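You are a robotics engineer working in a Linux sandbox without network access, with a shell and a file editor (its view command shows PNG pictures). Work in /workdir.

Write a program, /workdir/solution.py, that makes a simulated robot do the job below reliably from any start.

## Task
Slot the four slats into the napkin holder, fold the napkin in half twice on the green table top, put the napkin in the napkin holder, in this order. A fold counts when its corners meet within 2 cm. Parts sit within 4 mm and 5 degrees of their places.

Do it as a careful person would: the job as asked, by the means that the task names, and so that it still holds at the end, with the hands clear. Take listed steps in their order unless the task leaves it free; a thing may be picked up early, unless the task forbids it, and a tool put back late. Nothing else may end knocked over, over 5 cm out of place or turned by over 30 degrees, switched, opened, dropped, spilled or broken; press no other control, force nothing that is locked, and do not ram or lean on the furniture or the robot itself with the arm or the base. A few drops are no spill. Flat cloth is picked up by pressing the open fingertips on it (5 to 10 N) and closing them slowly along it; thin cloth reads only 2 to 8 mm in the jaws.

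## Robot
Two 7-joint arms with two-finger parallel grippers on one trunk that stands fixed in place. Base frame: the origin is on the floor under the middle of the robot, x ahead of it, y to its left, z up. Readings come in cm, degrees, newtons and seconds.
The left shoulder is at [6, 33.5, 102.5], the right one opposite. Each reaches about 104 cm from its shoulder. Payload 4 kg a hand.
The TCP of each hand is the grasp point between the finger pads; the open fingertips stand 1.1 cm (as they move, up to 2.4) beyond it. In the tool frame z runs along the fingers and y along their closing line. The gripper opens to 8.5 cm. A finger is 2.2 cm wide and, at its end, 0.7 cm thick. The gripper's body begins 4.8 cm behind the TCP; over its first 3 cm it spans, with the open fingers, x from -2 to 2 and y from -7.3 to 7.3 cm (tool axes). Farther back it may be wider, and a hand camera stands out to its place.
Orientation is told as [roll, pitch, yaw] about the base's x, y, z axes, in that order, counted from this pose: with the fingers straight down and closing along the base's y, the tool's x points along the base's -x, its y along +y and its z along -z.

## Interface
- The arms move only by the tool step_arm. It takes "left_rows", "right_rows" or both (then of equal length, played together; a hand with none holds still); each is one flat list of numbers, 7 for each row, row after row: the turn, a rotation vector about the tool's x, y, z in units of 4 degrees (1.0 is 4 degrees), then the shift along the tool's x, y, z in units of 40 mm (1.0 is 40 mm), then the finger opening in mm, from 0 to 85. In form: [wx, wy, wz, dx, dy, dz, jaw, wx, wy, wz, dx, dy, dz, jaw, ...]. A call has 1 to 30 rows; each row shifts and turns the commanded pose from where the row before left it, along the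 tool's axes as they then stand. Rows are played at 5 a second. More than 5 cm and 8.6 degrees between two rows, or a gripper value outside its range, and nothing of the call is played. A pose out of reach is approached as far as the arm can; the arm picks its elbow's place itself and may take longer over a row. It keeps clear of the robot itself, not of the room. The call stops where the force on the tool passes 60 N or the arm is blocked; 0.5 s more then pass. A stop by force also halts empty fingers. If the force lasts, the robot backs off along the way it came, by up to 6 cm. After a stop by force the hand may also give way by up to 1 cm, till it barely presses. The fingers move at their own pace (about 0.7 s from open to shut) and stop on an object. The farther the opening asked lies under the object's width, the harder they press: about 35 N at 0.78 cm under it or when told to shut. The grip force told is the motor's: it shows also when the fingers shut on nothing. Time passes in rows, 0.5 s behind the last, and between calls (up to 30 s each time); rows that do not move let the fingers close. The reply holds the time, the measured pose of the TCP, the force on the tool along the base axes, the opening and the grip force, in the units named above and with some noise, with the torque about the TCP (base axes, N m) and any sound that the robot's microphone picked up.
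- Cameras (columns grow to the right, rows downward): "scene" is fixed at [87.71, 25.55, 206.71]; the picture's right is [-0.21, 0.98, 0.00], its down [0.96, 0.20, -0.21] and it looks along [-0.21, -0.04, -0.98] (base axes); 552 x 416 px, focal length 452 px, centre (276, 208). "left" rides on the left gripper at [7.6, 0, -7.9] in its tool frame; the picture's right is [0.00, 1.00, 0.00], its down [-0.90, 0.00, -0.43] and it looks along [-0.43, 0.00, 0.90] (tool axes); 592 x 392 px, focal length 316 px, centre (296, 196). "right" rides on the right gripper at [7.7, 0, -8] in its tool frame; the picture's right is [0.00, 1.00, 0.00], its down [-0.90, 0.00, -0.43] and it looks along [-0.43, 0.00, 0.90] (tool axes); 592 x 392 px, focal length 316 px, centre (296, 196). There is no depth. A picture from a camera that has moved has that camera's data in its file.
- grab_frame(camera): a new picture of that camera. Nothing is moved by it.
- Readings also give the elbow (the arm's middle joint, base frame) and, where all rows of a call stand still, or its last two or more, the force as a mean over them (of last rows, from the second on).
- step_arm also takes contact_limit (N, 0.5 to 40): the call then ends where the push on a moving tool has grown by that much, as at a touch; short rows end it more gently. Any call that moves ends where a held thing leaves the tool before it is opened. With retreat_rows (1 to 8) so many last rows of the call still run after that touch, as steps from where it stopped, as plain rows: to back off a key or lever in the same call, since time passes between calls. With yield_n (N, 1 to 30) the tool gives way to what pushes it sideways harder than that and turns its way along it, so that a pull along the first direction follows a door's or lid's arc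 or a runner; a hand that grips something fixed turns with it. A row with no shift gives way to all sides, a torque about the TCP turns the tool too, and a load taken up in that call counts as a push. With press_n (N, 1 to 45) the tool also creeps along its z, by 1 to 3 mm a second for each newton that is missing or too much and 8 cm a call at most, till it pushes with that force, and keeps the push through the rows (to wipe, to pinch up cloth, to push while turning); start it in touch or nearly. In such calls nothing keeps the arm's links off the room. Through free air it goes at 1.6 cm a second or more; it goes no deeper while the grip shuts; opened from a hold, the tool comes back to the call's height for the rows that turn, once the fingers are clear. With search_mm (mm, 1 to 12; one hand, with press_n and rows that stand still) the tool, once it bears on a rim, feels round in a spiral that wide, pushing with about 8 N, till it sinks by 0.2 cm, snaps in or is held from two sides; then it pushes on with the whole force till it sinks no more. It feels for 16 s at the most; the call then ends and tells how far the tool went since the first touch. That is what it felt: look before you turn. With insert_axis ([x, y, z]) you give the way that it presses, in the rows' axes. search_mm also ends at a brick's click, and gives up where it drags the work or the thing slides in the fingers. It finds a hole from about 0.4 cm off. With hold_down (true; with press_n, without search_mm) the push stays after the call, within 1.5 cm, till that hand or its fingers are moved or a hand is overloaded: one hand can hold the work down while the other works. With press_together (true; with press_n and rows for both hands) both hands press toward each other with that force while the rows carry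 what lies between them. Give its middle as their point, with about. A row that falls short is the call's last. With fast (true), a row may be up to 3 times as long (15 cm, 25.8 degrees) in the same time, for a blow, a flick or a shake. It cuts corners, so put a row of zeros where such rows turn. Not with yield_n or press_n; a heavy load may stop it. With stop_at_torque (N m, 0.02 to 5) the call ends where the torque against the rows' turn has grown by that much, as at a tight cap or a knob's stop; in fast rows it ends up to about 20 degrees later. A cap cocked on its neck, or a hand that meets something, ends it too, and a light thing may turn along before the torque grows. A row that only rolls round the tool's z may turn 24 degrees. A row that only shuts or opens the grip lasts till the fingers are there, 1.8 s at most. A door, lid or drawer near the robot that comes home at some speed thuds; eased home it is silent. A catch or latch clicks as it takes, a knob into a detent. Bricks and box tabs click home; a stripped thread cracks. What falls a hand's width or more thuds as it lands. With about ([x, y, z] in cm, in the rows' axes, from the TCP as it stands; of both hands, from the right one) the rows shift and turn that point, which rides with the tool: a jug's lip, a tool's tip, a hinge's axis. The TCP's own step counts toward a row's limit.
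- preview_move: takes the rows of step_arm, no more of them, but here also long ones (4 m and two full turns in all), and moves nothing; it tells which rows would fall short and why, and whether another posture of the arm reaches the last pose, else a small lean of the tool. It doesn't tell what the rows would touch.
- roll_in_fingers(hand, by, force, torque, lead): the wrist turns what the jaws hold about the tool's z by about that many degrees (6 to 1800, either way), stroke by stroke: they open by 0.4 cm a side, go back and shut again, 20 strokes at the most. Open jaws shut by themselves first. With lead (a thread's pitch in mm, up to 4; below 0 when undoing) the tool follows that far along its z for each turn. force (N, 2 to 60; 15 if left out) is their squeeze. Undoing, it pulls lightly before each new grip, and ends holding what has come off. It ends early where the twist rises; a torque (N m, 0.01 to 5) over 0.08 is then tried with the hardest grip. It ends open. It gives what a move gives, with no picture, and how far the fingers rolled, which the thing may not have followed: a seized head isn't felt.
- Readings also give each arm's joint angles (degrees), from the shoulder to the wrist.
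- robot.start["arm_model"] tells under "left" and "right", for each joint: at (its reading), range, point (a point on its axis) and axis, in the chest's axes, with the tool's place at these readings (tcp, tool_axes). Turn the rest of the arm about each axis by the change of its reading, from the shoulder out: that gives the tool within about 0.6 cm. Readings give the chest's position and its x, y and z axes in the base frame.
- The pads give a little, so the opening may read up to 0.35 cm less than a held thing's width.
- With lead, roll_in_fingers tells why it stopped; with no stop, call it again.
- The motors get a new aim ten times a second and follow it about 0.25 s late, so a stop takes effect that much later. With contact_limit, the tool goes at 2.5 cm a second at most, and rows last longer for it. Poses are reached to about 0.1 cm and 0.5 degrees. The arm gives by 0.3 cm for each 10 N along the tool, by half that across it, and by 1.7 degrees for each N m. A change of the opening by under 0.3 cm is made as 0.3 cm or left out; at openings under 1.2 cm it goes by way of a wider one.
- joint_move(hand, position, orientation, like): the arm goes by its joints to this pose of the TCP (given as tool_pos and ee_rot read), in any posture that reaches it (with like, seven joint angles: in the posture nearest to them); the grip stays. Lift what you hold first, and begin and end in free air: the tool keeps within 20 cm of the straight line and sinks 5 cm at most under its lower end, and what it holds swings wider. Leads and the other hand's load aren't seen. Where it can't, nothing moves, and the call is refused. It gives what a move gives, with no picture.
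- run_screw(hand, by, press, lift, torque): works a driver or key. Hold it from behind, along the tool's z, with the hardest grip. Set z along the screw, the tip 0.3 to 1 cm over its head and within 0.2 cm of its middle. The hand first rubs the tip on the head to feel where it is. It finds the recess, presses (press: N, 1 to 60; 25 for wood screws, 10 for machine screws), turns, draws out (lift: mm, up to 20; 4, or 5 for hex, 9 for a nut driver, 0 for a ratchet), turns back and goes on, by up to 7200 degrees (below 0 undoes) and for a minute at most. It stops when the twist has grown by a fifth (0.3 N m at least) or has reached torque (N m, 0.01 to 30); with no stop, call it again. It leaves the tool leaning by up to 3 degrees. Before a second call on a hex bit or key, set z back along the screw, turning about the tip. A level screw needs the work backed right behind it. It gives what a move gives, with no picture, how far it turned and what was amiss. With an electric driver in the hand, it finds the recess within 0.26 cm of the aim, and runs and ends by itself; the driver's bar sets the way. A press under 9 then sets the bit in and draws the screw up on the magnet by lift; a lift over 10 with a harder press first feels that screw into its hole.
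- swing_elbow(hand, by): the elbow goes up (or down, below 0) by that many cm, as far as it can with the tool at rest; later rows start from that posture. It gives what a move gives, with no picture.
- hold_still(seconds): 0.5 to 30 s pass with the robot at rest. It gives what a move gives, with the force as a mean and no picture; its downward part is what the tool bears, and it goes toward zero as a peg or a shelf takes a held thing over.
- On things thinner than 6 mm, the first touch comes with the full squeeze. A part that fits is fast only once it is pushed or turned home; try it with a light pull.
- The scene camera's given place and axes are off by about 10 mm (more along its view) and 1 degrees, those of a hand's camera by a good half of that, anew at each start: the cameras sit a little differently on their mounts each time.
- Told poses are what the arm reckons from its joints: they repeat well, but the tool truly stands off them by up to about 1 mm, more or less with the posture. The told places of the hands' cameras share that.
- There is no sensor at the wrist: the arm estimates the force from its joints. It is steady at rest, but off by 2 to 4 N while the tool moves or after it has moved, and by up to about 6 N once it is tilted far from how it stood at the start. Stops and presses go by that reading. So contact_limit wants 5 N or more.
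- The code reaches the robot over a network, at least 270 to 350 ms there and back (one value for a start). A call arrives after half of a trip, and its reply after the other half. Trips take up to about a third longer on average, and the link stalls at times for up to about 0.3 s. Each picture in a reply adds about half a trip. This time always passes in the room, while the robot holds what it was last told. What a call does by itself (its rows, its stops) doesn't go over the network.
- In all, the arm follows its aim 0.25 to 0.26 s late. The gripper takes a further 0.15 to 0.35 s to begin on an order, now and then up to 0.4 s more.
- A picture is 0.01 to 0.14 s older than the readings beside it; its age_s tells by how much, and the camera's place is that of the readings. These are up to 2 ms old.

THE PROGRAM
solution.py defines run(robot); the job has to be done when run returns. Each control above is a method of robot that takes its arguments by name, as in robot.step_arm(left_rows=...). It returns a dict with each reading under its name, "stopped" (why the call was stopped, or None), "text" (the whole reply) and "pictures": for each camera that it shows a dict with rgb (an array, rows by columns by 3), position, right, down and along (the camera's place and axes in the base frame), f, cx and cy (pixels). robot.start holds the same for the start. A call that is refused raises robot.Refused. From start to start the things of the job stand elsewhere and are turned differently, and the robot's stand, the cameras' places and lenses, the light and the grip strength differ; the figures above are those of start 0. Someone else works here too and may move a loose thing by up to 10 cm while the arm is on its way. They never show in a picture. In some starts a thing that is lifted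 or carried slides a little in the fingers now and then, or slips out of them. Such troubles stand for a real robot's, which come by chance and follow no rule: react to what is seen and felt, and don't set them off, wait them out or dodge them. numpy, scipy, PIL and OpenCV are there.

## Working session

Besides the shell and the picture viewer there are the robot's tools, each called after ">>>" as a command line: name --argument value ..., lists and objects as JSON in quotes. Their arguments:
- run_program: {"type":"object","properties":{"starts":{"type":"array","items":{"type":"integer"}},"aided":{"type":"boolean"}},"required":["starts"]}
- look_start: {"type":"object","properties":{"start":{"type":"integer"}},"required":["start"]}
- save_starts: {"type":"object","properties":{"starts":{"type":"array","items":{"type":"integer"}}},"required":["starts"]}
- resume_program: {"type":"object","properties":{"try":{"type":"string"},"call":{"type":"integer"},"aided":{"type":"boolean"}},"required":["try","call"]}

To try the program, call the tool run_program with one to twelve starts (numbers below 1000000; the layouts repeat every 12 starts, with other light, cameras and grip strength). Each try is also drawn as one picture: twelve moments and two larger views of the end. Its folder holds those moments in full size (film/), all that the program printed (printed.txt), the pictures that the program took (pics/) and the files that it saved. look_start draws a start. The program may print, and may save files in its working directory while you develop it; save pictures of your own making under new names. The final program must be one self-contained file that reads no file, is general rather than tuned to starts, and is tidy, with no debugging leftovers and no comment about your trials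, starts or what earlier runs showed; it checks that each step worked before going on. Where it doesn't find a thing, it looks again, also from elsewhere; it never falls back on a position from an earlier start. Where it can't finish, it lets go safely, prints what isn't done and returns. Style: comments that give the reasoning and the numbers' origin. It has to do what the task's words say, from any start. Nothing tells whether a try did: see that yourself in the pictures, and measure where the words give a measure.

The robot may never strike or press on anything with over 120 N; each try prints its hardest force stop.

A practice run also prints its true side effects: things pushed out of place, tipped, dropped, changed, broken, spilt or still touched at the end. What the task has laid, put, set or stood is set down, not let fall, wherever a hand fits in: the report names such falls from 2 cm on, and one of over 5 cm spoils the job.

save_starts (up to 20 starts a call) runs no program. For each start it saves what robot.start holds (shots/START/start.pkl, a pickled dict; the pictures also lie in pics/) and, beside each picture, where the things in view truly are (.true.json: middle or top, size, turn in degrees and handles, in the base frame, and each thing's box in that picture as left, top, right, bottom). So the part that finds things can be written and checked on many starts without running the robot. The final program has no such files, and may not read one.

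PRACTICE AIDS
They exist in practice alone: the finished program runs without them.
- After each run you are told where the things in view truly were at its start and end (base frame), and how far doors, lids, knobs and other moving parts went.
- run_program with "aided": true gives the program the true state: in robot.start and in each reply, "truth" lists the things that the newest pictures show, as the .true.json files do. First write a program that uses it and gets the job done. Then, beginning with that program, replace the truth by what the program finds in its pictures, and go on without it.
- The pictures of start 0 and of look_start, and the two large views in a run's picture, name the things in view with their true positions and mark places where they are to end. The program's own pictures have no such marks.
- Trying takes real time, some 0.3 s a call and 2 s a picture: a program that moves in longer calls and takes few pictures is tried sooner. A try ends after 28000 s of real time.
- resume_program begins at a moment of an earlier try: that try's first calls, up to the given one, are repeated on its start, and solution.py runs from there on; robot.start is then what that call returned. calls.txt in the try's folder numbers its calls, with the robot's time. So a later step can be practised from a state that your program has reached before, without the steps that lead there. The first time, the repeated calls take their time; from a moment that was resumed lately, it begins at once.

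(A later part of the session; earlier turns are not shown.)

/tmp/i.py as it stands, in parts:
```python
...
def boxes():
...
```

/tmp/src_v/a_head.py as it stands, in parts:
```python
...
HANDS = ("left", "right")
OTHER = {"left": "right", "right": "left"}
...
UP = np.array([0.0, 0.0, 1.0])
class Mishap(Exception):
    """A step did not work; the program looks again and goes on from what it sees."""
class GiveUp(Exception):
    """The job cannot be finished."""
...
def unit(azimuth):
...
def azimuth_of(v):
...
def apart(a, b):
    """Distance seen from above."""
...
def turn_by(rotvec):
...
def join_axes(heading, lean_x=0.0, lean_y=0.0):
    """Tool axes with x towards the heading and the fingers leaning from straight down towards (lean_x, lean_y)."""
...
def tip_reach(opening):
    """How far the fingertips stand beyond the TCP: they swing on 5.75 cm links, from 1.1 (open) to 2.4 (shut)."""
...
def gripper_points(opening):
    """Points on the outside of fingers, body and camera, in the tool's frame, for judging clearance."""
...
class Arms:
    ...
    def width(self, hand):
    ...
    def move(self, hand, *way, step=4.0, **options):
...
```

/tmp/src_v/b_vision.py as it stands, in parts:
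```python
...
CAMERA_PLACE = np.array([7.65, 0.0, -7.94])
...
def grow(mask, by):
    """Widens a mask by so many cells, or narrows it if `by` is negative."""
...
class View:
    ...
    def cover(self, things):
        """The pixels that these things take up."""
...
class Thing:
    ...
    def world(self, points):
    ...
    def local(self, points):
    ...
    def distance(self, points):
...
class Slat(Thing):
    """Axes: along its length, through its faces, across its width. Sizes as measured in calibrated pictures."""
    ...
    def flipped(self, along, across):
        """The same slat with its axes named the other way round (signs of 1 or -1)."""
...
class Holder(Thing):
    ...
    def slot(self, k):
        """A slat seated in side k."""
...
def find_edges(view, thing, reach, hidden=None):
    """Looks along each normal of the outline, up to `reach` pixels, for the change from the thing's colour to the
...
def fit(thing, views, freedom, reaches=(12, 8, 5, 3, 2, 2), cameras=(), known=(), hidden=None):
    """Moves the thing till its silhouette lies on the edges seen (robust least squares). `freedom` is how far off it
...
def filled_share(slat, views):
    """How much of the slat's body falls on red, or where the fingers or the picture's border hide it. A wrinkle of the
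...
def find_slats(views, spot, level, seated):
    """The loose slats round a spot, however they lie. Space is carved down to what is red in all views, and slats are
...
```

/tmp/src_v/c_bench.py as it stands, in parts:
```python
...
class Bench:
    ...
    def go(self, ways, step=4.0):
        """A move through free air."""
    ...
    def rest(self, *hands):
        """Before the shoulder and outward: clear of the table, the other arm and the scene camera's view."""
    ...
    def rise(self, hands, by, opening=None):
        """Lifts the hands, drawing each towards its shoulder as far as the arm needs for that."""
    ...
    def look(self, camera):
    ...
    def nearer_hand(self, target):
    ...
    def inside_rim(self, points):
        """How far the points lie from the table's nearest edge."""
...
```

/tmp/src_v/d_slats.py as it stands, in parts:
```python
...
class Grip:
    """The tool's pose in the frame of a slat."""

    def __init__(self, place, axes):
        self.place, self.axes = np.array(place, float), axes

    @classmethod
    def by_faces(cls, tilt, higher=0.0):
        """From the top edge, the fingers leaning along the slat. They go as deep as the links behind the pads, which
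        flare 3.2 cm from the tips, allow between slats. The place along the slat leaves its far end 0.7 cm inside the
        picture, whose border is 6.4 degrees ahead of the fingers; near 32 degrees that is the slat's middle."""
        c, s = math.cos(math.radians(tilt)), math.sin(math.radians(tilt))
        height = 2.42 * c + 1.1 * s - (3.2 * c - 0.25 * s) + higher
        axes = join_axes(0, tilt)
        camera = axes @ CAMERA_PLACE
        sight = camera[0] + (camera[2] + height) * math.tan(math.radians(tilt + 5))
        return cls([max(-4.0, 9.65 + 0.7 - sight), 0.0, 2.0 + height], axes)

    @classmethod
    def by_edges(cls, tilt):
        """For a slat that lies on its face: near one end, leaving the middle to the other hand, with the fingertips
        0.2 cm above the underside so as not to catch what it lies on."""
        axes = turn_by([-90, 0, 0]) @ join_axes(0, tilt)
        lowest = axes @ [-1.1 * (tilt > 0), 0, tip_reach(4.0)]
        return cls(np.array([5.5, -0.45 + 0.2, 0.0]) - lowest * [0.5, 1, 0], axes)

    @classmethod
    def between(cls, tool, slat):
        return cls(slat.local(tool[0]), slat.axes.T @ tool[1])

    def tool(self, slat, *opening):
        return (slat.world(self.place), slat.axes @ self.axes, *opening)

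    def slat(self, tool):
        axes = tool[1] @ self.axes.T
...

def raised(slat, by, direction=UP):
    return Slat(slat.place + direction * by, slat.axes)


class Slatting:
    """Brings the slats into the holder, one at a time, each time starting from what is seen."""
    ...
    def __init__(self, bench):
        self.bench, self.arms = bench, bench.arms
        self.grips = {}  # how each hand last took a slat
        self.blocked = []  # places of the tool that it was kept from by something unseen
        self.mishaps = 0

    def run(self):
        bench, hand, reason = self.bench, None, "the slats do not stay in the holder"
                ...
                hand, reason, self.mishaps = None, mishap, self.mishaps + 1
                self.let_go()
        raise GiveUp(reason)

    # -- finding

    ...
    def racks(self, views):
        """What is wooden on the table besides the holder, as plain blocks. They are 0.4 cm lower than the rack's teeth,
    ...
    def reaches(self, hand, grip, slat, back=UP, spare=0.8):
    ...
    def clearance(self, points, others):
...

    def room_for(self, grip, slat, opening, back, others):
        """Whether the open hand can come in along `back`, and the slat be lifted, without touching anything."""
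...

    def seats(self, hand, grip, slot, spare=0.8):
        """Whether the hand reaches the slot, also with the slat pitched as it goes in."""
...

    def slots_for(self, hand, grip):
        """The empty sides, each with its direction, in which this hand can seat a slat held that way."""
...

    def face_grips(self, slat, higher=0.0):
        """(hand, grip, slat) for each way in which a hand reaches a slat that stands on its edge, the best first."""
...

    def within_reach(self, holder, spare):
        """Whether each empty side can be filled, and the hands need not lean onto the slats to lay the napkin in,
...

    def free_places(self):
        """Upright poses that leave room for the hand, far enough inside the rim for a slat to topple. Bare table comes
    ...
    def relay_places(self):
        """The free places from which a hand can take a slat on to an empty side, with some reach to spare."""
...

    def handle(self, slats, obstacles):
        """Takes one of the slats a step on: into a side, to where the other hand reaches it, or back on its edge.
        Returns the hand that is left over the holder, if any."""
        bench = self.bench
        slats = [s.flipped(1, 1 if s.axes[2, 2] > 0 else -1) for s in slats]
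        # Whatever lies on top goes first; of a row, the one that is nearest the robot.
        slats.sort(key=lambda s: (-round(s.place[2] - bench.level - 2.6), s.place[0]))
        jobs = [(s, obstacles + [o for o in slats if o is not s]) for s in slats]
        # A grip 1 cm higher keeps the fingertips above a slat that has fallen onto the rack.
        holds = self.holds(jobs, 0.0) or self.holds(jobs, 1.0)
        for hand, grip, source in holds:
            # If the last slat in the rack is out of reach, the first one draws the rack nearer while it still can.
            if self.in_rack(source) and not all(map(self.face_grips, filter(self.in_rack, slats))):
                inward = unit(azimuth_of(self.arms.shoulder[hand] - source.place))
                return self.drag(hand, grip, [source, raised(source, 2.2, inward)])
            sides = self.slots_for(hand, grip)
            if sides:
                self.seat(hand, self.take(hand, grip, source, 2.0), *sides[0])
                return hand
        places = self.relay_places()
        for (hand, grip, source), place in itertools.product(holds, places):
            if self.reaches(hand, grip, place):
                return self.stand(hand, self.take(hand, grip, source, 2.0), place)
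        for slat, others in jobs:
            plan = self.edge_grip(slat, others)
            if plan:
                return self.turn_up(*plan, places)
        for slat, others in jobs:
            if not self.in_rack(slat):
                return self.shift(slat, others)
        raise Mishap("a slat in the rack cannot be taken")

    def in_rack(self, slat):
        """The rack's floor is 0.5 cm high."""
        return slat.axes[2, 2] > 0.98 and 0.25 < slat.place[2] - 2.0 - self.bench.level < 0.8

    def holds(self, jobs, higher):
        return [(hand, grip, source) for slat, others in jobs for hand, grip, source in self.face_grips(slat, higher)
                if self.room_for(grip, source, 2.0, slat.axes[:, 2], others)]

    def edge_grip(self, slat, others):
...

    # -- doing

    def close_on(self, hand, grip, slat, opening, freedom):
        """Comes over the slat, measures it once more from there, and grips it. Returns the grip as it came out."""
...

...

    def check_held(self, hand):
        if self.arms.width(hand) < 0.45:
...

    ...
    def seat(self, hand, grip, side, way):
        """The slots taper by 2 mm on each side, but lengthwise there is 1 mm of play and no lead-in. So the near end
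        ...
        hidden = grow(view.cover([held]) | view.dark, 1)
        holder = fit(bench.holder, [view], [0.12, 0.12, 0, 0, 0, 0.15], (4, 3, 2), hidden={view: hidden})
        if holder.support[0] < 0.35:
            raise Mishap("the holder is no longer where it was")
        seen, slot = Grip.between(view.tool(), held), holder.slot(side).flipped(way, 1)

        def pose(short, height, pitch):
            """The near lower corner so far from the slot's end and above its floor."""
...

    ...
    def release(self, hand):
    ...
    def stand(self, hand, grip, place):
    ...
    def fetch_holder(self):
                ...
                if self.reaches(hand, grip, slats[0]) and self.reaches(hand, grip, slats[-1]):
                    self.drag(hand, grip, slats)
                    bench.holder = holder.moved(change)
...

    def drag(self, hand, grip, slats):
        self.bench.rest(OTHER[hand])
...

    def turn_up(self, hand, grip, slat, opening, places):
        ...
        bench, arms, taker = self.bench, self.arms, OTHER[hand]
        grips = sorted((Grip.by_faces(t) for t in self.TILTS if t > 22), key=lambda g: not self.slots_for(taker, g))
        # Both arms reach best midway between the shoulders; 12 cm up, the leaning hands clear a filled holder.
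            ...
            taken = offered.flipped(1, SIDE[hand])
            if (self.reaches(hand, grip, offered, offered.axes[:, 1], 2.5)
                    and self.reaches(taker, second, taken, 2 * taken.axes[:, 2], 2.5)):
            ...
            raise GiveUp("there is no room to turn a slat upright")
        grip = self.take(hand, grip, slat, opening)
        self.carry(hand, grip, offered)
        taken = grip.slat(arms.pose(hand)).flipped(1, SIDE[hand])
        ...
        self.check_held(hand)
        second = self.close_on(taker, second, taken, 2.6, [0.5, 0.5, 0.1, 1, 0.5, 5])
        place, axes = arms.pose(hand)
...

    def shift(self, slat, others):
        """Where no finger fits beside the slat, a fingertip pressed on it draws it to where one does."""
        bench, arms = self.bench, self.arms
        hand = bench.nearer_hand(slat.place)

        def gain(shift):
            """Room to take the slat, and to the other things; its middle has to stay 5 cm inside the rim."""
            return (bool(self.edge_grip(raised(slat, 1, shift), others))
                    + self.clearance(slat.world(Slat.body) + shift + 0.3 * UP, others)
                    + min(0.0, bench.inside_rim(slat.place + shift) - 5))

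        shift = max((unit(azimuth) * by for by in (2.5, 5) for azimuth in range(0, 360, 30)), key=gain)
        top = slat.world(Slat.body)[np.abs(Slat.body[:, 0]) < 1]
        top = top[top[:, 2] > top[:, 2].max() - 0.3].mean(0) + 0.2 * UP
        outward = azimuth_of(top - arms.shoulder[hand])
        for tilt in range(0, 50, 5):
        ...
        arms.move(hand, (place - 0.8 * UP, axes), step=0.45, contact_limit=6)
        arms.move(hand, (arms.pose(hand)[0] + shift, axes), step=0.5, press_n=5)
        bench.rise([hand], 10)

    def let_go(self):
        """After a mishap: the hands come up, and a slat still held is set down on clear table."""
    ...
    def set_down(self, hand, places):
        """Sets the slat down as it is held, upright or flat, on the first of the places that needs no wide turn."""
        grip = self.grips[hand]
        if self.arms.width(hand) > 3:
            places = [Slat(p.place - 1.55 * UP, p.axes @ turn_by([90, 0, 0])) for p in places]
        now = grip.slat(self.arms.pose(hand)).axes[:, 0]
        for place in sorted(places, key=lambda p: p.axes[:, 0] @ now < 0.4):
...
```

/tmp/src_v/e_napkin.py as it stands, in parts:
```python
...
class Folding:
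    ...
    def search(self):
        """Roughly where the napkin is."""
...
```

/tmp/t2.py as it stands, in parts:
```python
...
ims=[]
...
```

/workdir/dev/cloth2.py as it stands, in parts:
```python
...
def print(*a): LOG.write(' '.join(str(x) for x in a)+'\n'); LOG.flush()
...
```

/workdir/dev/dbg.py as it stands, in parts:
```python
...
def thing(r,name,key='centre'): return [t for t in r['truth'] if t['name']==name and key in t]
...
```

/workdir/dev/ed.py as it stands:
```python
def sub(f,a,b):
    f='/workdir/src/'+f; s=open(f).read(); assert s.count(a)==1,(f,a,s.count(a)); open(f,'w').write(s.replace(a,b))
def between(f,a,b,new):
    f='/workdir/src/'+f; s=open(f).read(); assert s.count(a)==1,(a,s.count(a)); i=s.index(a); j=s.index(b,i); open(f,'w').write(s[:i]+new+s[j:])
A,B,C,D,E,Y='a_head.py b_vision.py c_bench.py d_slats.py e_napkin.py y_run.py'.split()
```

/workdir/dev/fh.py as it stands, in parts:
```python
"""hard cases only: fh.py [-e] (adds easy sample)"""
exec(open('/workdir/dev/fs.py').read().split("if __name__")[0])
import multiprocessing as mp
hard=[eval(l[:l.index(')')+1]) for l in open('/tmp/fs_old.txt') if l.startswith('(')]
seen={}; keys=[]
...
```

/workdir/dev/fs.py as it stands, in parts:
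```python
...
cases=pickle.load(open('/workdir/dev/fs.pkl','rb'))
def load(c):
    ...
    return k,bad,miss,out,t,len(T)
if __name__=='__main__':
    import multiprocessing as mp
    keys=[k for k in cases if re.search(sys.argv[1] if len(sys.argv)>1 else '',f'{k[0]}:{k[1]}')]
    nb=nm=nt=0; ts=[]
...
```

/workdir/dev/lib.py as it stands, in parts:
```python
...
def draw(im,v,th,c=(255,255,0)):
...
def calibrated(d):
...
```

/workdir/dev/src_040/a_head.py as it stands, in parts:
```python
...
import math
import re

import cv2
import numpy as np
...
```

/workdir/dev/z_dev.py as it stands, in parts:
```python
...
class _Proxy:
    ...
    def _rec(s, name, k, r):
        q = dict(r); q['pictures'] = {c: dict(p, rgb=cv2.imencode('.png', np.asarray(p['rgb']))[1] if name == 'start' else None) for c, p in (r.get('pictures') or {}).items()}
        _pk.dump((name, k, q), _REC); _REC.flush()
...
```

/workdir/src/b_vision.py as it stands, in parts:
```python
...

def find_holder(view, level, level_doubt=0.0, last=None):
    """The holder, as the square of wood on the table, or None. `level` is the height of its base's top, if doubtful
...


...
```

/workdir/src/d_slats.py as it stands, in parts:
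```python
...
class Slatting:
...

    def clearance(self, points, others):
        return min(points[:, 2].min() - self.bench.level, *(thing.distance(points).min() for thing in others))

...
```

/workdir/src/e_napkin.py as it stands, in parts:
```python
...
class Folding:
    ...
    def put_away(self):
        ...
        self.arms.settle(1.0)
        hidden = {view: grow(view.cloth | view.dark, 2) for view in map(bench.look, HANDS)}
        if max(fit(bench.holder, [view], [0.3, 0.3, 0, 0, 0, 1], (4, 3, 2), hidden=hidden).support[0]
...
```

View /workdir/z.png

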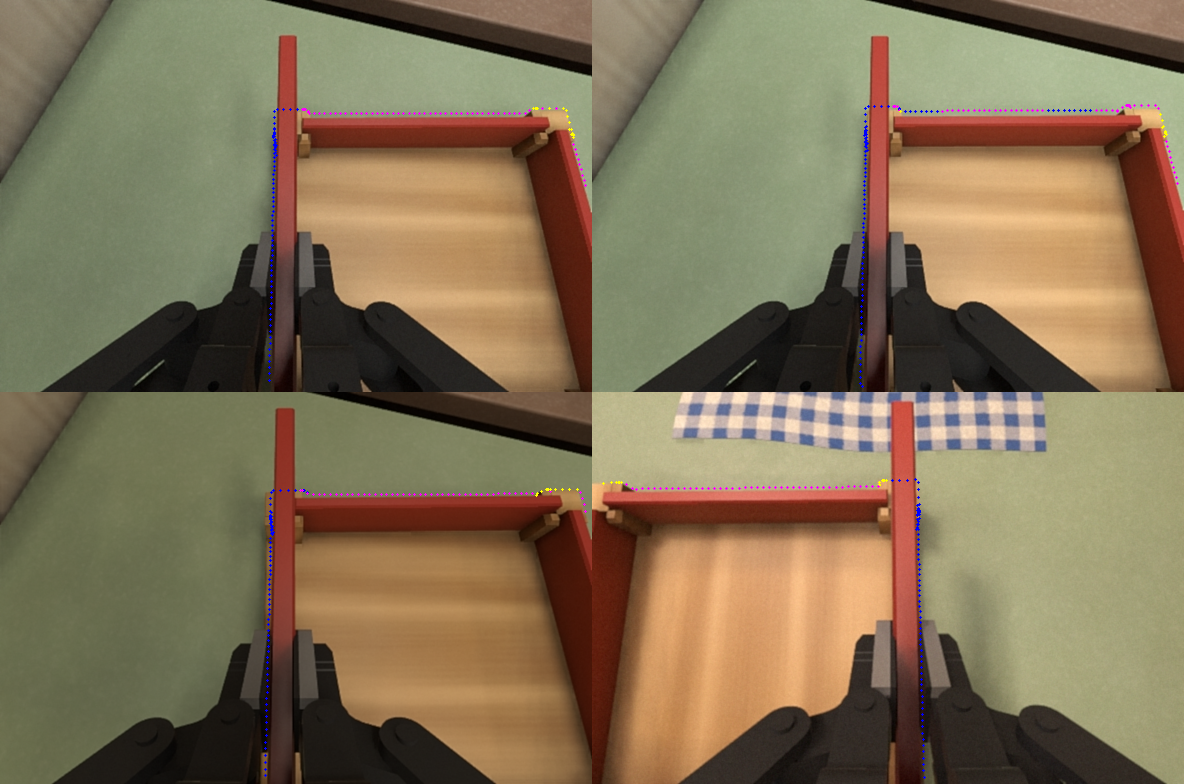

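```bash
cd /workdir; export OMP_NUM_THREADS=1 OPENBLAS_NUM_THREADS=1; cat > /tmp/e1.py <<'E'
exec(open('dev/ed.py').read())
sub(B,'''def find_holder(''','''def still_there(thing, view, hidden):
    """A rough check, to 8 pixels: seated slats lean by up to 2 mm in their slots, which is 5 pixels close up."""
    points, _, _, count = find_edges(view, thing, 8, hidden)
    return len(points) > 0.45 * max(count, 20)


def find_holder(''')
between(E,'''        hidden = {view: grow(view.cloth | view.dark, 2)''','''            raise Mishap("the holder is no longer''','''        if not any(still_there(bench.holder, view, grow(view.cloth | view.dark, 2)) for view in map(bench.look, HANDS)):
''')
sub(D,'''        holder = fit(bench.holder, [view], [0.12, 0.12, 0, 0, 0, 0.15], (4, 3, 2), hidden={view: hidden})
        if holder.support[0] < 0.35:
            raise Mishap("the holder is no longer where it was")
''','''        if not still_there(bench.holder, view, hidden):
            raise Mishap("the holder is no longer where it was")
        holder = fit(bench.holder, [view], [0.12, 0.12, 0, 0, 0, 0.15], (4, 3, 2), hidden={view: hidden})
''')
between(D,'''    @classmethod
    def by_faces''','''    @classmethod
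    def between''','''    @classmethod
    def by_faces(cls, tilt, higher=0.0, along=None):
        """From the top edge, the fingers leaning along the slat. They go as deep as the links behind the pads, which
        flare 3.2 cm from the tips, allow between slats. The usual place along the slat leaves its far end 0.7 cm inside
        the picture, whose border is 6.4 degrees ahead of the fingers; near 32 degrees that is the slat's middle."""
        c, s = math.cos(math.radians(tilt)), math.sin(math.radians(tilt))
        height = 2.42 * c + 1.1 * s - (3.2 * c - 0.25 * s) + higher
        axes = join_axes(0, tilt)
        camera = axes @ CAMERA_PLACE
        sight = camera[0] + (camera[2] + height) * math.tan(math.radians(tilt + 5))
        return cls([max(-4.0, 9.65 + 0.7 - sight) if along is None else along, 0.0, 2.0 + height], axes)

    @classmethod
    def by_edges(cls, tilt, along):
        """For a slat that lies on its face, with the fingertips 0.2 cm above the underside so as not to catch what it
        lies on."""
        axes = turn_by([-90, 0, 0]) @ join_axes(0, tilt)
        lowest = axes @ [-1.1 * (tilt > 0), 0, tip_reach(4.0)]
        return cls(np.array([along, -0.45 + 0.2, 0.0]) - lowest * [0.5, 1, 0], axes)

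''')
sub(D,'''def raised(slat''','''class Hold(NamedTuple):
    """A way to take a slat. The slat's axes are named as the grip needs them."""
    hand: str
    grip: Grip
    slat: Slat
    opening: float = 2.0  # to come in with
    others: tuple = ()  # the things round it

    @property
    def by_edges(self):
        return self.opening > 4

    @property
    def back(self):
        """The direction that the hand comes from."""
        return self.slat.axes[:, 1 if self.by_edges else 2]


def raised(slat''')
sub(A,'''import re
''','''import re
from typing import NamedTuple
''')
sub(D,'''        self.blocked = []  # places of the tool that it was kept from by something unseen
''','''        self.misses = []  # places of the tool for grips that came to nothing, since a slat was last moved
''')
between(D,'''    def room_for(''','''    def seats(''','''    def room(self, hold):
        """How near the open hand comes to anything on its way in; none if the slat could not then be lifted."""
        if any(self.clearance(raised(hold.slat, by).world(Slat.body), hold.others) < -0.35 for by in (1, 2)):
            return 0.0
        place, axes = hold.grip.tool(hold.slat)
        points = place + gripper_points(hold.opening) @ axes.T
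        return min(self.clearance(points + hold.back * by, hold.others) for by in (0, 1.5, 3, 5))

    def feasible(self, holds):
        """Those in reach and with room, but none near where the same slat has twice been missed."""
        def misses(hold):
            return sum((np.abs(hold.slat.local(place) - hold.grip.place) < [4.5, 1.5, 1.5]).all() for place in self.misses)

        return [hold for hold in holds if hold.back[2] > 0.7 and self.reaches(hold.hand, hold.grip, hold.slat, hold.back)
                and misses(hold) < 2 and self.room(hold) > 0.12]

    def roomiest(self, holds):
        """The first of those that have the 0.5 cm to spare by which a slat in a heap may be misjudged, else the best."""
        return max(self.feasible(holds), key=lambda hold: min(self.room(hold), 0.5), default=None)

    @staticmethod
    def face_holds(jobs, grips):
        return [Hold(hand, grip, slat.flipped(way, 1), 2.0, others)
                for (slat, others), grip, hand, way in itertools.product(jobs, grips, HANDS, (1, -1))]

    @staticmethod
    def edge_holds(jobs, places):
        choices = itertools.product(jobs, (0, 10, 20, 30, 40), (5.6, 4.7), places, (1, -1), HANDS)
        return [Hold(hand, Grip.by_edges(tilt, along), slat.flipped(way, way * np.sign(slat.axes[2, 1])), opening, others)
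                for (slat, others), tilt, opening, along, way, hand in choices if abs(slat.axes[2, 1]) > 0.5]

''')
between(D,'''    def face_grips(''','''    def within_reach(''','')
between(D,'''    def handle(''','''    # -- doing''','''    def handle(self, slats, obstacles):
        """Takes one of the slats a step on: into a side, to where the other hand reaches it, back on its edge, or out
        of a heap. Returns the hand that is left over the holder, if any."""
        bench = self.bench
        slats = [s.flipped(1, 1 if s.axes[2, 2] > 0 else -1) for s in slats]
        # Whatever lies on top goes first; of a row, the one that is nearest the robot.
        slats.sort(key=lambda s: (-round(s.place[2] - bench.level - 2.6), s.place[0]))
        jobs = [(s, obstacles + [o for o in slats if o is not s]) for s in slats]
        grips = [Grip.by_faces(tilt) for tilt in self.TILTS]
        holds = self.feasible(self.face_holds(jobs, grips))
        beyond_reach = [slat for slat in slats if self.in_rack(slat) and not any(
            self.reaches(*hold[:3]) for hold in self.face_holds([(slat, ())], grips))]
        for hold in holds:
            # If the last slat in the rack is out of reach, the first one draws the rack nearer while it still can.
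            if beyond_reach and self.in_rack(hold.slat):
                inward = unit(azimuth_of(self.arms.shoulder[hold.hand] - hold.slat.place))
                return self.drag(hold, [raised(hold.slat, 2.2, inward)])
            sides = self.slots_for(hold.hand, hold.grip)
            if sides:
                self.seat(hold.hand, self.take(hold), *sides[0])
                return hold.hand
        places = self.relay_places()
        for hold, place in itertools.product(holds, places):
            if self.reaches(hold.hand, hold.grip, place):
                return self.stand(hold.hand, self.take(hold), place)
        # Held near the end that the fingers lean towards, a slat leaves its middle to the other hand.
        hold = self.roomiest(self.edge_holds(jobs, (5.5, 8.2)))
        if hold:
            return self.turn_up(hold, places)
        # Any other grip serves to lay it where the usual ones work: by the near end of a flat slat that is far off, or
        # by the free end or the top 0.9 cm of one that another leans on.
        grips = [Grip.by_faces(tilt, higher, along)
                 for higher, tilt, along in itertools.product((1.0, 2.3), (0, 15, 30), (0, 4, -4, 8.2, -8.2))]
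        hold = self.roomiest(self.edge_holds(jobs, (0, -5.5, -8.2)) + self.face_holds(jobs, grips))
        if hold:
            self.take(hold)
            return self.set_down(hold.hand, self.free_places() if hold.by_edges else places + self.free_places())
        for slat, others in jobs:
            if not self.in_rack(slat):
                return self.shift(slat, others)
        raise Mishap("a slat in the rack cannot be taken")

    def in_rack(self, slat):
        """The rack's floor is 0.5 cm high."""
        return slat.axes[2, 2] > 0.98 and 0.25 < slat.place[2] - 2.0 - self.bench.level < 0.8

''')
between(D,'''    def close_on(''','''    def check_held(''','''    def close_on(self, hold, freedom):
        """Comes over the slat, measures it once more from there, and grips it. Returns the grip as it came out."""
        bench, arms = self.bench, self.arms
        hand, grip, slat, opening, others = hold
        self.misses.append(grip.tool(slat)[0])
        bench.go({hand: [grip.tool(raised(slat, 6.5, hold.back), 6.5)]})
        view = bench.look(hand)
        hidden = view.cover(thing for thing in others if isinstance(thing, Slat))
        slat = fit(slat, [view], freedom, (10, 6, 4, 3, 2), hidden={view: hidden})
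        if slat.support[0] < 0.3 or filled_share(slat, [view]) < 0.78:
            raise Mishap("the slat is no longer where it was")
        bench.go({hand: [grip.tool(raised(slat, by, hold.back), opening) for by in (6.0, 4.0, 3.7, 3.7)]})
        if not arms.move(hand, grip.tool(slat, opening), step=0.8, contact_limit=9):
            raise Mishap("the fingers met something")
        thickness = 4.0 if hold.by_edges else 0.9
        arms.grip([hand], thickness + 0.4, 0, 0)
        if not thickness - 0.45 < arms.width(hand) < thickness + 0.3:
            arms.grip([hand], *[arms.width(hand) + 1.2] * 2)
            raise Mishap("the slat is not alone in the fingers, or not at all")
        self.misses.clear()
        # The pads centre the slat and turn it square to themselves; along them it stays as it lay.
        found = Grip.between(arms.pose(hand), slat)
        closing = np.abs(grip.axes[:, 1]).round()
        turn = Rotation.from_matrix(found.axes @ grip.axes.T).as_rotvec(degrees=True)
        self.grips[hand] = Grip(found.place * (1 - closing), turn_by(turn * closing) @ grip.axes)
        return self.grips[hand]

    def take(self, hold):
        bench, hand = self.bench, hold.hand
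        bench.rest(OTHER[hand])
        if self.arms.pose(hand)[0][2] < bench.level + 13:
            bench.rise([hand], 6)
        grip = self.close_on(hold, [0.4, 0.2, 0.15, 1, 1, 1])
        bench.rise([hand], max(3.5, bench.level + self.CARRY - hold.slat.lowest()))
        self.check_held(hand)
        return grip

''')
sub(D,'''                    self.drag(hand, grip, slats)''','''                    self.drag(Hold(hand, grip, slats[0]), slats[1:])''')
between(D,'''    def drag(''','''        grips = sorted((Grip.by_faces(t)''','''    def drag(self, hold, way):
        """Takes a slat through these poses, and with it what it stands in."""
        self.bench.rest(OTHER[hold.hand])
        grip = self.close_on(hold, [0.1, 0.1, 0.05, 0, 0, 0.5])
        self.arms.move(hold.hand, *map(grip.tool, way), step=0.5, contact_limit=20)
        self.release(hold.hand)

    def turn_up(self, hold, places):
        """A slat that lies on its face is lifted by its edges and rolled by 45 degrees; the other hand, leaning 45
        degrees the other way, takes it by its faces."""
        bench, arms, hand, taker = self.bench, self.arms, hold.hand, OTHER[hold.hand]
''')
sub(D,'''            if (self.reaches(hand, grip, offered, offered''','''            if (self.reaches(hand, hold.grip, offered, offered''')
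sub(D,'''        grip = self.take(hand, grip, slat, opening)
''','''        grip = self.take(hold)
''')
sub(D,'''self.close_on(taker, second, taken, 2.6, [0.5''','''self.close_on(Hold(taker, second, taken, 2.6), [0.5''')
between(D,'''    def shift(''','''        outward = azimuth_of(top''','''    def shift(self, slat, others):
        """Where no grip fits or reaches, a fingertip pressed on the slat draws it towards where one does."""
        bench, arms = self.bench, self.arms
        hand = bench.nearer_hand(slat.place)

        def gain(shift):
            """A grip, room for a finger all round, and nearness to the arm; its middle stays 5 cm inside the rim."""
            moved = raised(slat, 1, shift)
            return (2 * bool(self.feasible(self.edge_holds([(moved, others)], (8.2, -8.2))))
                    + min(2.0, self.clearance(moved.world(Slat.body) + 2 * UP * 0 + 0.3 * UP, others))
                    - 0.2 * apart(moved.place, arms.shoulder[hand]) + min(0.0, bench.inside_rim(moved.place) - 5))

        shift = max((unit(azimuth) * by for by in (2, 4) for azimuth in range(0, 360, 30)), key=gain)
        top = slat.place + UP * min(Slat.boxes[0, 1] / np.maximum(np.abs(slat.axes[2]), 1e-6))
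''')
sub(D,''' + 2 * UP * 0 + 0.3 * UP''',''' + 0.3 * UP''')
sub(D,'''        arms.move(hand, (arms.pose(hand)[0] + shift, axes), step=0.5, press_n=5)
''','''        arms.move(hand, (arms.pose(hand)[0] + shift, axes), step=0.5, press_n=5)
        self.misses.clear()
''')
sub(D,'''        """Sets the slat down as it is held, upright or flat, on the first of the places that needs no wide turn."""
        grip = self.grips[hand]
        if self.arms.width(hand) > 3:
            places = [Slat(p.place - 1.55 * UP, p.axes @ turn_by([90, 0, 0])) for p in places]
''','''        """Sets the slat down as it is held, on the first of the places that needs no wide turn. A flat one has to lie
        within 70 cm of a shoulder, where an upright hand can take it again."""
        grip = self.grips[hand]
        if self.arms.width(hand) > 3:
            places = [Slat(p.place - 1.55 * UP, p.axes @ turn_by([90, 0, 0])) for p in places
                      if min(apart(p.place, shoulder) for shoulder in self.arms.shoulder.values()) < 70]
''')
sub(D,'''                self.let_go()
        raise GiveUp(reason)''','''                self.let_go()
                if self.mishaps > 15:
                    break
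        raise GiveUp(reason)''')
E
python3 /tmp/e1.py; sed -n '/def shift/,/def let_go/p' src/d_slats.py; cat /tmp/fs_easy.txt
```

```text
    def shift(self, slat, others):
        """Where no grip fits or reaches, a fingertip pressed on the slat draws it towards where one does."""
        bench, arms = self.bench, self.arms
        hand = bench.nearer_hand(slat.place)

        def gain(shift):
            """A grip, room for a finger all round, and nearness to the arm; its middle stays 5 cm inside the rim."""
            moved = raised(slat, 1, shift)
            return (2 * bool(self.feasible(self.edge_holds([(moved, others)], (8.2, -8.2))))
                    + min(2.0, self.clearance(moved.world(Slat.body) + 0.3 * UP, others))
                    - 0.2 * apart(moved.place, arms.shoulder[hand]) + min(0.0, bench.inside_rim(moved.place) - 5))

        shift = max((unit(azimuth) * by for by in (2, 4) for azimuth in range(0, 360, 30)), key=gain)
        top = slat.place + UP * min(Slat.boxes[0, 1] / np.maximum(np.abs(slat.axes[2]), 1e-6))
        outward = azimuth_of(top - arms.shoulder[hand])
        for tilt in range(0, 50, 5):
            axes = join_axes(outward, *unit(outward)[:2] * tilt)
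            place = top - axes[:, 2] * tip_reach(0) + UP * 1.1 * abs(axes[2, 0])
            if min(arms.margin(hand, place + p, axes) for p in (shift, 8 * UP)) > 1:
                break
        bench.rest(OTHER[hand])
        bench.go({hand: [(place + 8 * UP, axes, 0), (place + 1.5 * UP, axes, 0)]})
        arms.move(hand, (place - 0.8 * UP, axes), step=0.45, contact_limit=6)
        arms.move(hand, (arms.pose(hand)[0] + shift, axes), step=0.5, press_n=5)
        self.misses.clear()
        bench.rise([hand], 10)

    def let_go(self):
```

```bash
cd /workdir; export OMP_NUM_THREADS=1 OPENBLAS_NUM_THREADS=1; cat > /tmp/e2.py <<'E'
exec(open('dev/ed.py').read())
between(D,'''    def clearance(self''','''    def feasible(''','''    def room(self, hold):
        """How near the open hand comes to the slat or to anything round it on its way in; none if it would touch the
        table, or if the slat could not then be lifted."""
        place, axes = hold.grip.tool(hold.slat)
        points = place + gripper_points(hold.opening) @ axes.T
        if points[:, 2].min() < self.bench.level + 0.12 or any(
                clearance(hold.slat.world(Slat.body) + UP * by, hold.others) < -0.35 for by in (1, 2)):
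            return 0.0
        way_in = np.vstack([points + hold.back * by for by in (0, 1.5, 3, 5)])
        return min(clearance(way_in, hold.others), (hold.opening - hold.thickness) / 2)

''')
sub(D,'''def raised(slat''','''def clearance(points, things):
    return min(thing.distance(points).min() for thing in things)


def raised(slat''')
sub(D,'''    @property
    def back(self):''','''    @property
    def thickness(self):
        return 4.0 if self.by_edges else 0.9

    @property
    def back(self):''')
sub(D,'''        thickness = 4.0 if hold.by_edges else 0.9
        arms.grip([hand], thickness + 0.4, 0, 0)
        if not thickness - 0.45 < arms.width(hand) < thickness + 0.3:''','''        arms.grip([hand], hold.thickness + 0.4, 0, 0)
        if not -0.45 < arms.width(hand) - hold.thickness < 0.3:''')
sub(D,'''min(2.0, self.clearance(moved.world(Slat.body) + 0.3 * UP, others))''','''min(2.0, clearance(moved.world(Slat.body), others))''')
sub(D,'''        raise Mishap("a slat in the rack cannot be taken")''','''        self.misses.clear()
        raise Mishap("a slat in the rack cannot be taken")''')
E
python3 /tmp/e2.py; grep -n "self.clearance\|room_for\|face_grips\|edge_grip\|blocked" src/*.py dev/z_dev.py dev/cl.py dev/drop.py
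cat > dev/hd.py <<'E'
"""what handle() would decide on the hard cases: hd.py [regex]"""
exec(open('/workdir/dev/fs.py').read().split("if __name__")[0])
import multiprocessing as mp
hard=[eval(l[:l.index(')')+1]) for l in open('/tmp/fs_old.txt') if l.startswith('(')]
extra=[k for k in cases if re.search(r'040_start(48|56)',k[0])]
seen={}; keys=[]
for k in hard+extra:
    t=(k[0],str(np.round([x[0] for x in cases[k]['truth']]).tolist())); seen[t]=seen.get(t,0)+1
    if seen[t]<=1 and re.search(sys.argv[1] if len(sys.argv)>1 else '',f'{k[0]}:{k[1]}'): keys.append(k)
class Done(Exception): pass
def fm(s): return f"{s.place.round(1)} y{azimuth_of(s.axes[:,0]):.0f} r{math.degrees(math.atan2(s.axes[2,1],s.axes[2,2])):.0f}"
def dec(k):
    c=cases[k]; views,spot,level,seated=load(c); S=find_slats(views,spot,level,seated)
    if not S: return k,'none'
    r,b=calibrated(k[0]); b.seated=[j for j in range(4) if any(apart(b.holder.slot(j).place,s.place)<1.5 for s in seated)]
    i=[j for j in r.picno if j<=k[1] and 'scene' in r.R[j][2]['pictures']][-1]; sc=r.view(i,b.cameras); b.look=lambda cam: sc
    T=Slatting(b)
    def take(h,*a): raise Done(f"{traceback.extract_stack()[-2].name[:6]}{traceback.extract_stack()[-2].lineno} {h.hand[0]} {'E' if h.by_edges else 'F'} {h.grip.place.round(1)} t{math.degrees(math.asin(h.grip.axes[0,2])):.0f} o{h.opening} room{T.room(h):.2f} {fm(h.slat)}")
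    T.take=T.drag=take
    def go(w,*a): raise Done('SHIFT')
    b.rest=lambda *a: None; b.go=go
    t=time.process_time()
    try: T.handle(S,[b.holder]+T.racks(views))
    except (Done,Mishap,GiveUp) as e: return k,f'{e} n{len(S)} cpu{time.process_time()-t:.1f}'
import traceback
with mp.Pool(2) as P:
    for k,o in P.imap(dec,keys): print(k[0].replace('_start','/'),k[1],o,flush=True)
E
sleep 200; cat /tmp/fs_easy.txt
```

```text
030/24 138  (2 found) MISS [([55.4,60.7,74.4],-124.0,90)]
030/24 163  (1 found) MISS [([68.3,50.7,76.6],-126.0,0)]
030/24 192  (1 found) MISS [([55.4,60.7,74.4],-124.0,90)]
```

```bash
cd /workdir; export OMP_NUM_THREADS=1 OPENBLAS_NUM_THREADS=1; while pgrep -f fh.py >/dev/null; do sleep 5; done; cat /tmp/fs_easy.txt
```

```text
030/24 138  (2 found) MISS [([55.4,60.7,74.4],-124.0,90)]
030/24 163  (1 found) MISS [([68.3,50.7,76.6],-126.0,0)]
030/24 192  (1 found) MISS [([55.4,60.7,74.4],-124.0,90)]
038/32 45 BAD d0.62 y0.9 t3/3 s[0.67 0.63 0.93] (4 found) MISS [([67.4,55.3,76.6],-113.0,0)]
040/53 128  (0 found) MISS [([64.3,-16.9,77.0],-174.0,11)]
039/42 168  (1 found) MISS [([68.6,56.3,76.6],-70.0,0)]
398 cases; with a wrong slat 1 ; missed 6 of 811 ; cpu mean 3.6 max 11.9
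```

```bash
cd /workdir; export OMP_NUM_THREADS=1 OPENBLAS_NUM_THREADS=1; time python3 dev/hd.py 2>&1 | cut -c1-170
```

```text
020/24 70 handle237 l F [1.5 0.  1.7] t18 o2.0 room0.55 [65.1 34.4 75.8] y10 r0 n1 cpu0.1
029/24 71 turn_u416 l E [5.5 2.  0. ] t0 o5.6 room0.80 [63.6 17.3 74.5] y-18 r90 n1 cpu1.0
029/24 110 turn_u416 l E [5.5 2.  0. ] t0 o5.6 room0.80 [63.5 17.2 74.5] y-18 r90 n1 cpu1.1
029/24 149 turn_u416 l E [5.5 2.  0. ] t0 o5.6 room0.80 [63.6 17.3 74.4] y-18 r90 n1 cpu1.0
029/24 188 turn_u416 l E [5.5 2.  0. ] t0 o5.6 room0.80 [63.6 17.3 74.4] y-18 r90 n1 cpu0.7
040/37 130 turn_u416 l E [5.5 2.  0. ] t0 o5.6 room0.80 [60.5 51.1 76.1] y-117 r90 n2 cpu1.1
040/48 72 handle253 l F [8.2 0.  2.2] t0 o2.0 room0.55 [61.4 49.2 77.4] y-125 r-34 n4 cpu2.1
040/51 70 handle237 l F [0.2 0.  2. ] t30 o2.0 room0.21 [70.  57.6 76.7] y57 r-0 n4 cpu0.3
040/51 118 handle237 l F [0.2 0.  2. ] t30 o2.0 room0.45 [72.8 55.7 76.6] y57 r-0 n4 cpu0.2
040/51 186 turn_u416 l E [5.5 2.  0. ] t0 o5.6 room0.80 [72.4 48.6 74.5] y-128 r90 n3 cpu1.0
040/54 100 handle237 l F [0.2 0.  2. ] t30 o2.0 room0.55 [63.9 44.  77.2] y96 r-0 n3 cpu0.4
040/54 125 handle237 l F [0.2 0.  2. ] t30 o2.0 room0.34 [68.8 56.4 76.4] y109 r-0 n3 cpu0.2
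040/54 162 turn_u416 l E [5.5 2.  0. ] t0 o5.6 room0.80 [67.  16.4 74.6] y-178 r90 n1 cpu0.7
040/54 223 turn_u416 l E [5.5 2.  0. ] t0 o5.6 room0.80 [67.1 16.4 74.5] y-178 r90 n1 cpu0.8
040/54 276 turn_u416 l E [5.5 2.  0. ] t0 o5.6 room0.80 [67.1 16.3 74.5] y-178 r90 n1 cpu0.7
040/55 120 handle237 l F [0.2 0.  2. ] t30 o2.0 room0.13 [73.7 53.2 76.2] y83 r-0 n3 cpu0.2
040/55 150 handle253 l E [-5.6  2.3  0. ] t30 o5.6 room0.63 [67.2 47.7 76.6] y82 r59 n2 cpu1.2
040/57 125 handle237 l F [0.2 0.  2. ] t30 o2.0 room0.25 [64.6 59.2 76.4] y107 r0 n3 cpu0.3
040/57 178 handle237 l F [-2.2  0.   2.3] t42 o2.0 room0.55 [64.7 59.1 76.4] y106 r-0 n2 cpu0.2
040/57 207 turn_u416 l E [5.5 2.  0. ] t0 o5.6 room0.80 [60.  55.8 76.2] y139 r90 n2 cpu1.0
040/58 100 handle237 l F [0.2 0.  2. ] t30 o2.0 room0.38 [66.5 58.5 76.5] y63 r-0 n3 cpu0.2
040/58 225 handle242 l F [0.2 0.  2. ] t30 o2.0 room0.27 [69.4 56.9 76.4] y63 r-0 n2 cpu0.8
040/59 96 handle237 l F [0.2 0.  2. ] t30 o2.0 room0.20 [62.9 58.  76.4] y92 r-0 n4 cpu0.3
040/59 151 handle237 l F [0.2 0.  2. ] t30 o2.0 room0.33 [62.9 58.  76.4] y-88 r0 n3 cpu0.3
040/59 180 handle237 l F [0.7 0.  1.9] t26 o2.0 room0.13 [62.9 58.  76.4] y-88 r0 n2 cpu0.2
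040/59 222 handle237 l F [0.7 0.  1.9] t26 o2.0 room0.18 [62.1 58.  76.4] y-92 r0 n2 cpu0.2
040/59 243 handle237 l F [0.7 0.  1.9] t26 o2.0 room0.18 [62.7 58.2 76.4] y-89 r0 n2 cpu0.2
040/59 285 handle237 r F [0.2 0.  2. ] t30 o2.0 room0.47 [66.5 16.2 76. ] y30 r-0 n2 cpu0.2
039/38 70 handle237 l F [0.2 0.  2. ] t30 o2.0 room0.13 [69.5 54.5 76.7] y58 r-0 n4 cpu0.3
039/38 95 handle237 l F [0.2 0.  2. ] t30 o2.0 room0.16 [72.4 52.7 76.4] y58 r-0 n4 cpu0.2
039/39 70 handle237 l F [0.2 0.  2. ] t30 o2.0 room0.27 [67.1 59.4 76.4] y57 r0 n4 cpu0.3
039/39 161 handle237 l F [0.2 0.  2. ] t30 o2.0 room0.42 [70.1 57.5 76.5] y57 r-0 n3 cpu0.2
039/39 257 handle237 l F [0.2 0.  2. ] t30 o2.0 room0.28 [72.9 55.7 76.4] y58 r0 n2 cpu0.1
039/42 193 handle237 l F [0.2 0.  2. ] t30 o2.0 room0.55 [68.4 50.9 77.6] y-78 r0 n2 cpu0.2
039/44 128 handle237 l F [0.2 0.  2. ] t30 o2.0 room0.42 [73.5 52.8 76.5] y67 r-0 n2 cpu0.1
039/46 100 handle237 l F [0.2 0.  2. ] t30 o2.0 room0.41 [66.6 58.5 76.5] y63 r-0 n3 cpu0.2
039/46 129 handle242 l F [0.2 0.  2. ] t30 o2.0 room0.27 [69.6 57.  76.4] y63 r0 n2 cpu0.7
040/48 47 handle237 l F [-0.1  0.   2.1] t32 o2.0 room0.21 [60.  56.9 76.5] y54 r-0 n4 cpu0.5
040/48 116 handle253 l E [-8.1  2.3  0. ] t20 o5.6 room0.80 [84.   0.3 74.4] y-64 r90 n1 cpu0.9
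040/48 136 handle253 l E [-5.6  2.3  0. ] t30 o5.6 room0.80 [86.3  0.3 74.4] y-58 r90 n1 cpu0.8
040/48 156 handle253 l E [-8.3  2.3  0. ] t30 o5.6 room0.80 [88.6  0.3 74.3] y-60 r90 n1 cpu0.8
040/48 176 handle253 l E [-5.8  2.2  0. ] t40 o5.6 room0.80 [89.5  0.4 74.3] y-58 r90 n1 cpu0.8
040/48 216 handle253 l E [-8.5  2.2  0. ] t40 o5.6 room0.80 [91.2  0.3 74.3] y-58 r90 n1 cpu0.7
040/48 236 handle253 l E [-8.5  2.2  0. ] t40 o5.6 room0.80 [92.   0.4 74.3] y-56 r90 n1 cpu0.7
040/48 256 handle253 l E [-8.5  2.2  0. ] t40 o5.6 room0.80 [93.2  0.4 74.4] y-55 r90 n1 cpu0.8
040/48 277 handle253 l E [-8.5  2.2  0. ] t40 o5.6 room0.80 [93.6  0.4 74.3] y-56 r90 n1 cpu0.9
040/48 316 SHIFT n1 cpu1.0
040/48 334 SHIFT n1 cpu1.1
040/48 388 SHIFT n1 cpu1.1
040/56 45 handle237 l F [0.2 0.  2. ] t30 o2.0 room0.55 [64.1 56.7 76.6] y67 r-0 n4 cpu0.4
040/56 70 handle237 l F [0.2 0.  2. ] t30 o2.0 room0.41 [70.4 54.  76.6] y67 r-0 n4 cpu0.4
040/56 98 handle237 l F [0.2 0.  2. ] t30 o2.0 room0.33 [73.5 52.7 76.4] y67 r0 n3 cpu0.2
040/56 122 turn_u416 l E [5.5 2.  0. ] t0 o5.6 room0.80 [75.3 47.1 74.4] y-116 r90 n3 cpu1.0
040/56 159 handle253 l F [-8.2  0.   3.9] t15 o2.0 room0.55 [64.3 52.5 77.7] y74 r23 n2 cpu1.1
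040/56 180 handle253 l E [-8.2  2.   0. ] t0 o5.6 room0.80 [63.8 52.6 76.6] y67 r63 n2 cpu1.2
040/56 285 handle253 l E [-8.2  2.   0. ] t0 o5.6 room0.80 [63.9 52.4 76.5] y68 r63 n2 cpu1.1
real	3m44.828s
user	7m21.544s
sys	0m1.058s
```

```bash
cd /workdir; export OMP_NUM_THREADS=1 OPENBLAS_NUM_THREADS=1; cat > dev/f3.py <<'E'
"""f3.py RUN CALL: draws find_slats's result"""
exec(open('/workdir/dev/fs.py').read().split("if __name__")[0])
k=(sys.argv[1].replace('/','_start'),int(sys.argv[2])); c=cases[k]; a=load(c); print(c['truth'],c['spot'],c['seated'])
_b=best_slat
def best_slat(st,v,l,o):
    r=_b(st,v,l,o); print('best',len(st),st[0].place,r and (r.place,math.degrees(math.atan2(*r.axes[2,1:])),r.support,r.found,filled_share(r,v))); return r
_f=fit; last=[]
def fit(*a,**k):
    r=_f(*a,**k); last.append(r); return r
S=find_slats(*a); ims=[]
for r in last[-2:]: print('last',r.place,r.support,r.found,filled_share(r,a[0]),r.lowest()-a[2],[(o.distance(r.world(Slat.body))<0).mean() for o in a[3]])
for v in a[0]:
    im=v.rgb.astype(np.uint8).copy()
    for s in S or last[-1:]: draw(im,v,s)
    ims.append(im)
cv2.imwrite('/workdir/z.png',np.hstack(ims)[...,::-1])
E
python3 dev/f3.py 040/53 128
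```

```text
[([63.6, 1.2, 77.0], -178.0, 0), ([53.6, -9.6, 77.0], 92.0, 0), ([64.3, -16.9, 77.0], -174.0, 11), ([66.9, 55.8, 76.6], -73.0, 0)] [ 64.66 -17.29  76.06] [([63.6, 1.27, 77.06], -177.9), ([53.54, -9.56, 77.06], -87.9)]
best 8 [ 64.45 -16.94  77.12] None
last [ 64.25 -16.9   76.91] [0.82 1.   1.  ] [ 84 105 106] 0.9984126984126984 0.7911420507856803 [np.float64(0.0), np.float64(0.0)]
last [ 64.21 -16.87  77.22] [0.3  0.32 0.26] [30 35 24] 0.9476190476190476 0.6888339990355377 [np.float64(0.0), np.float64(0.0)]
```

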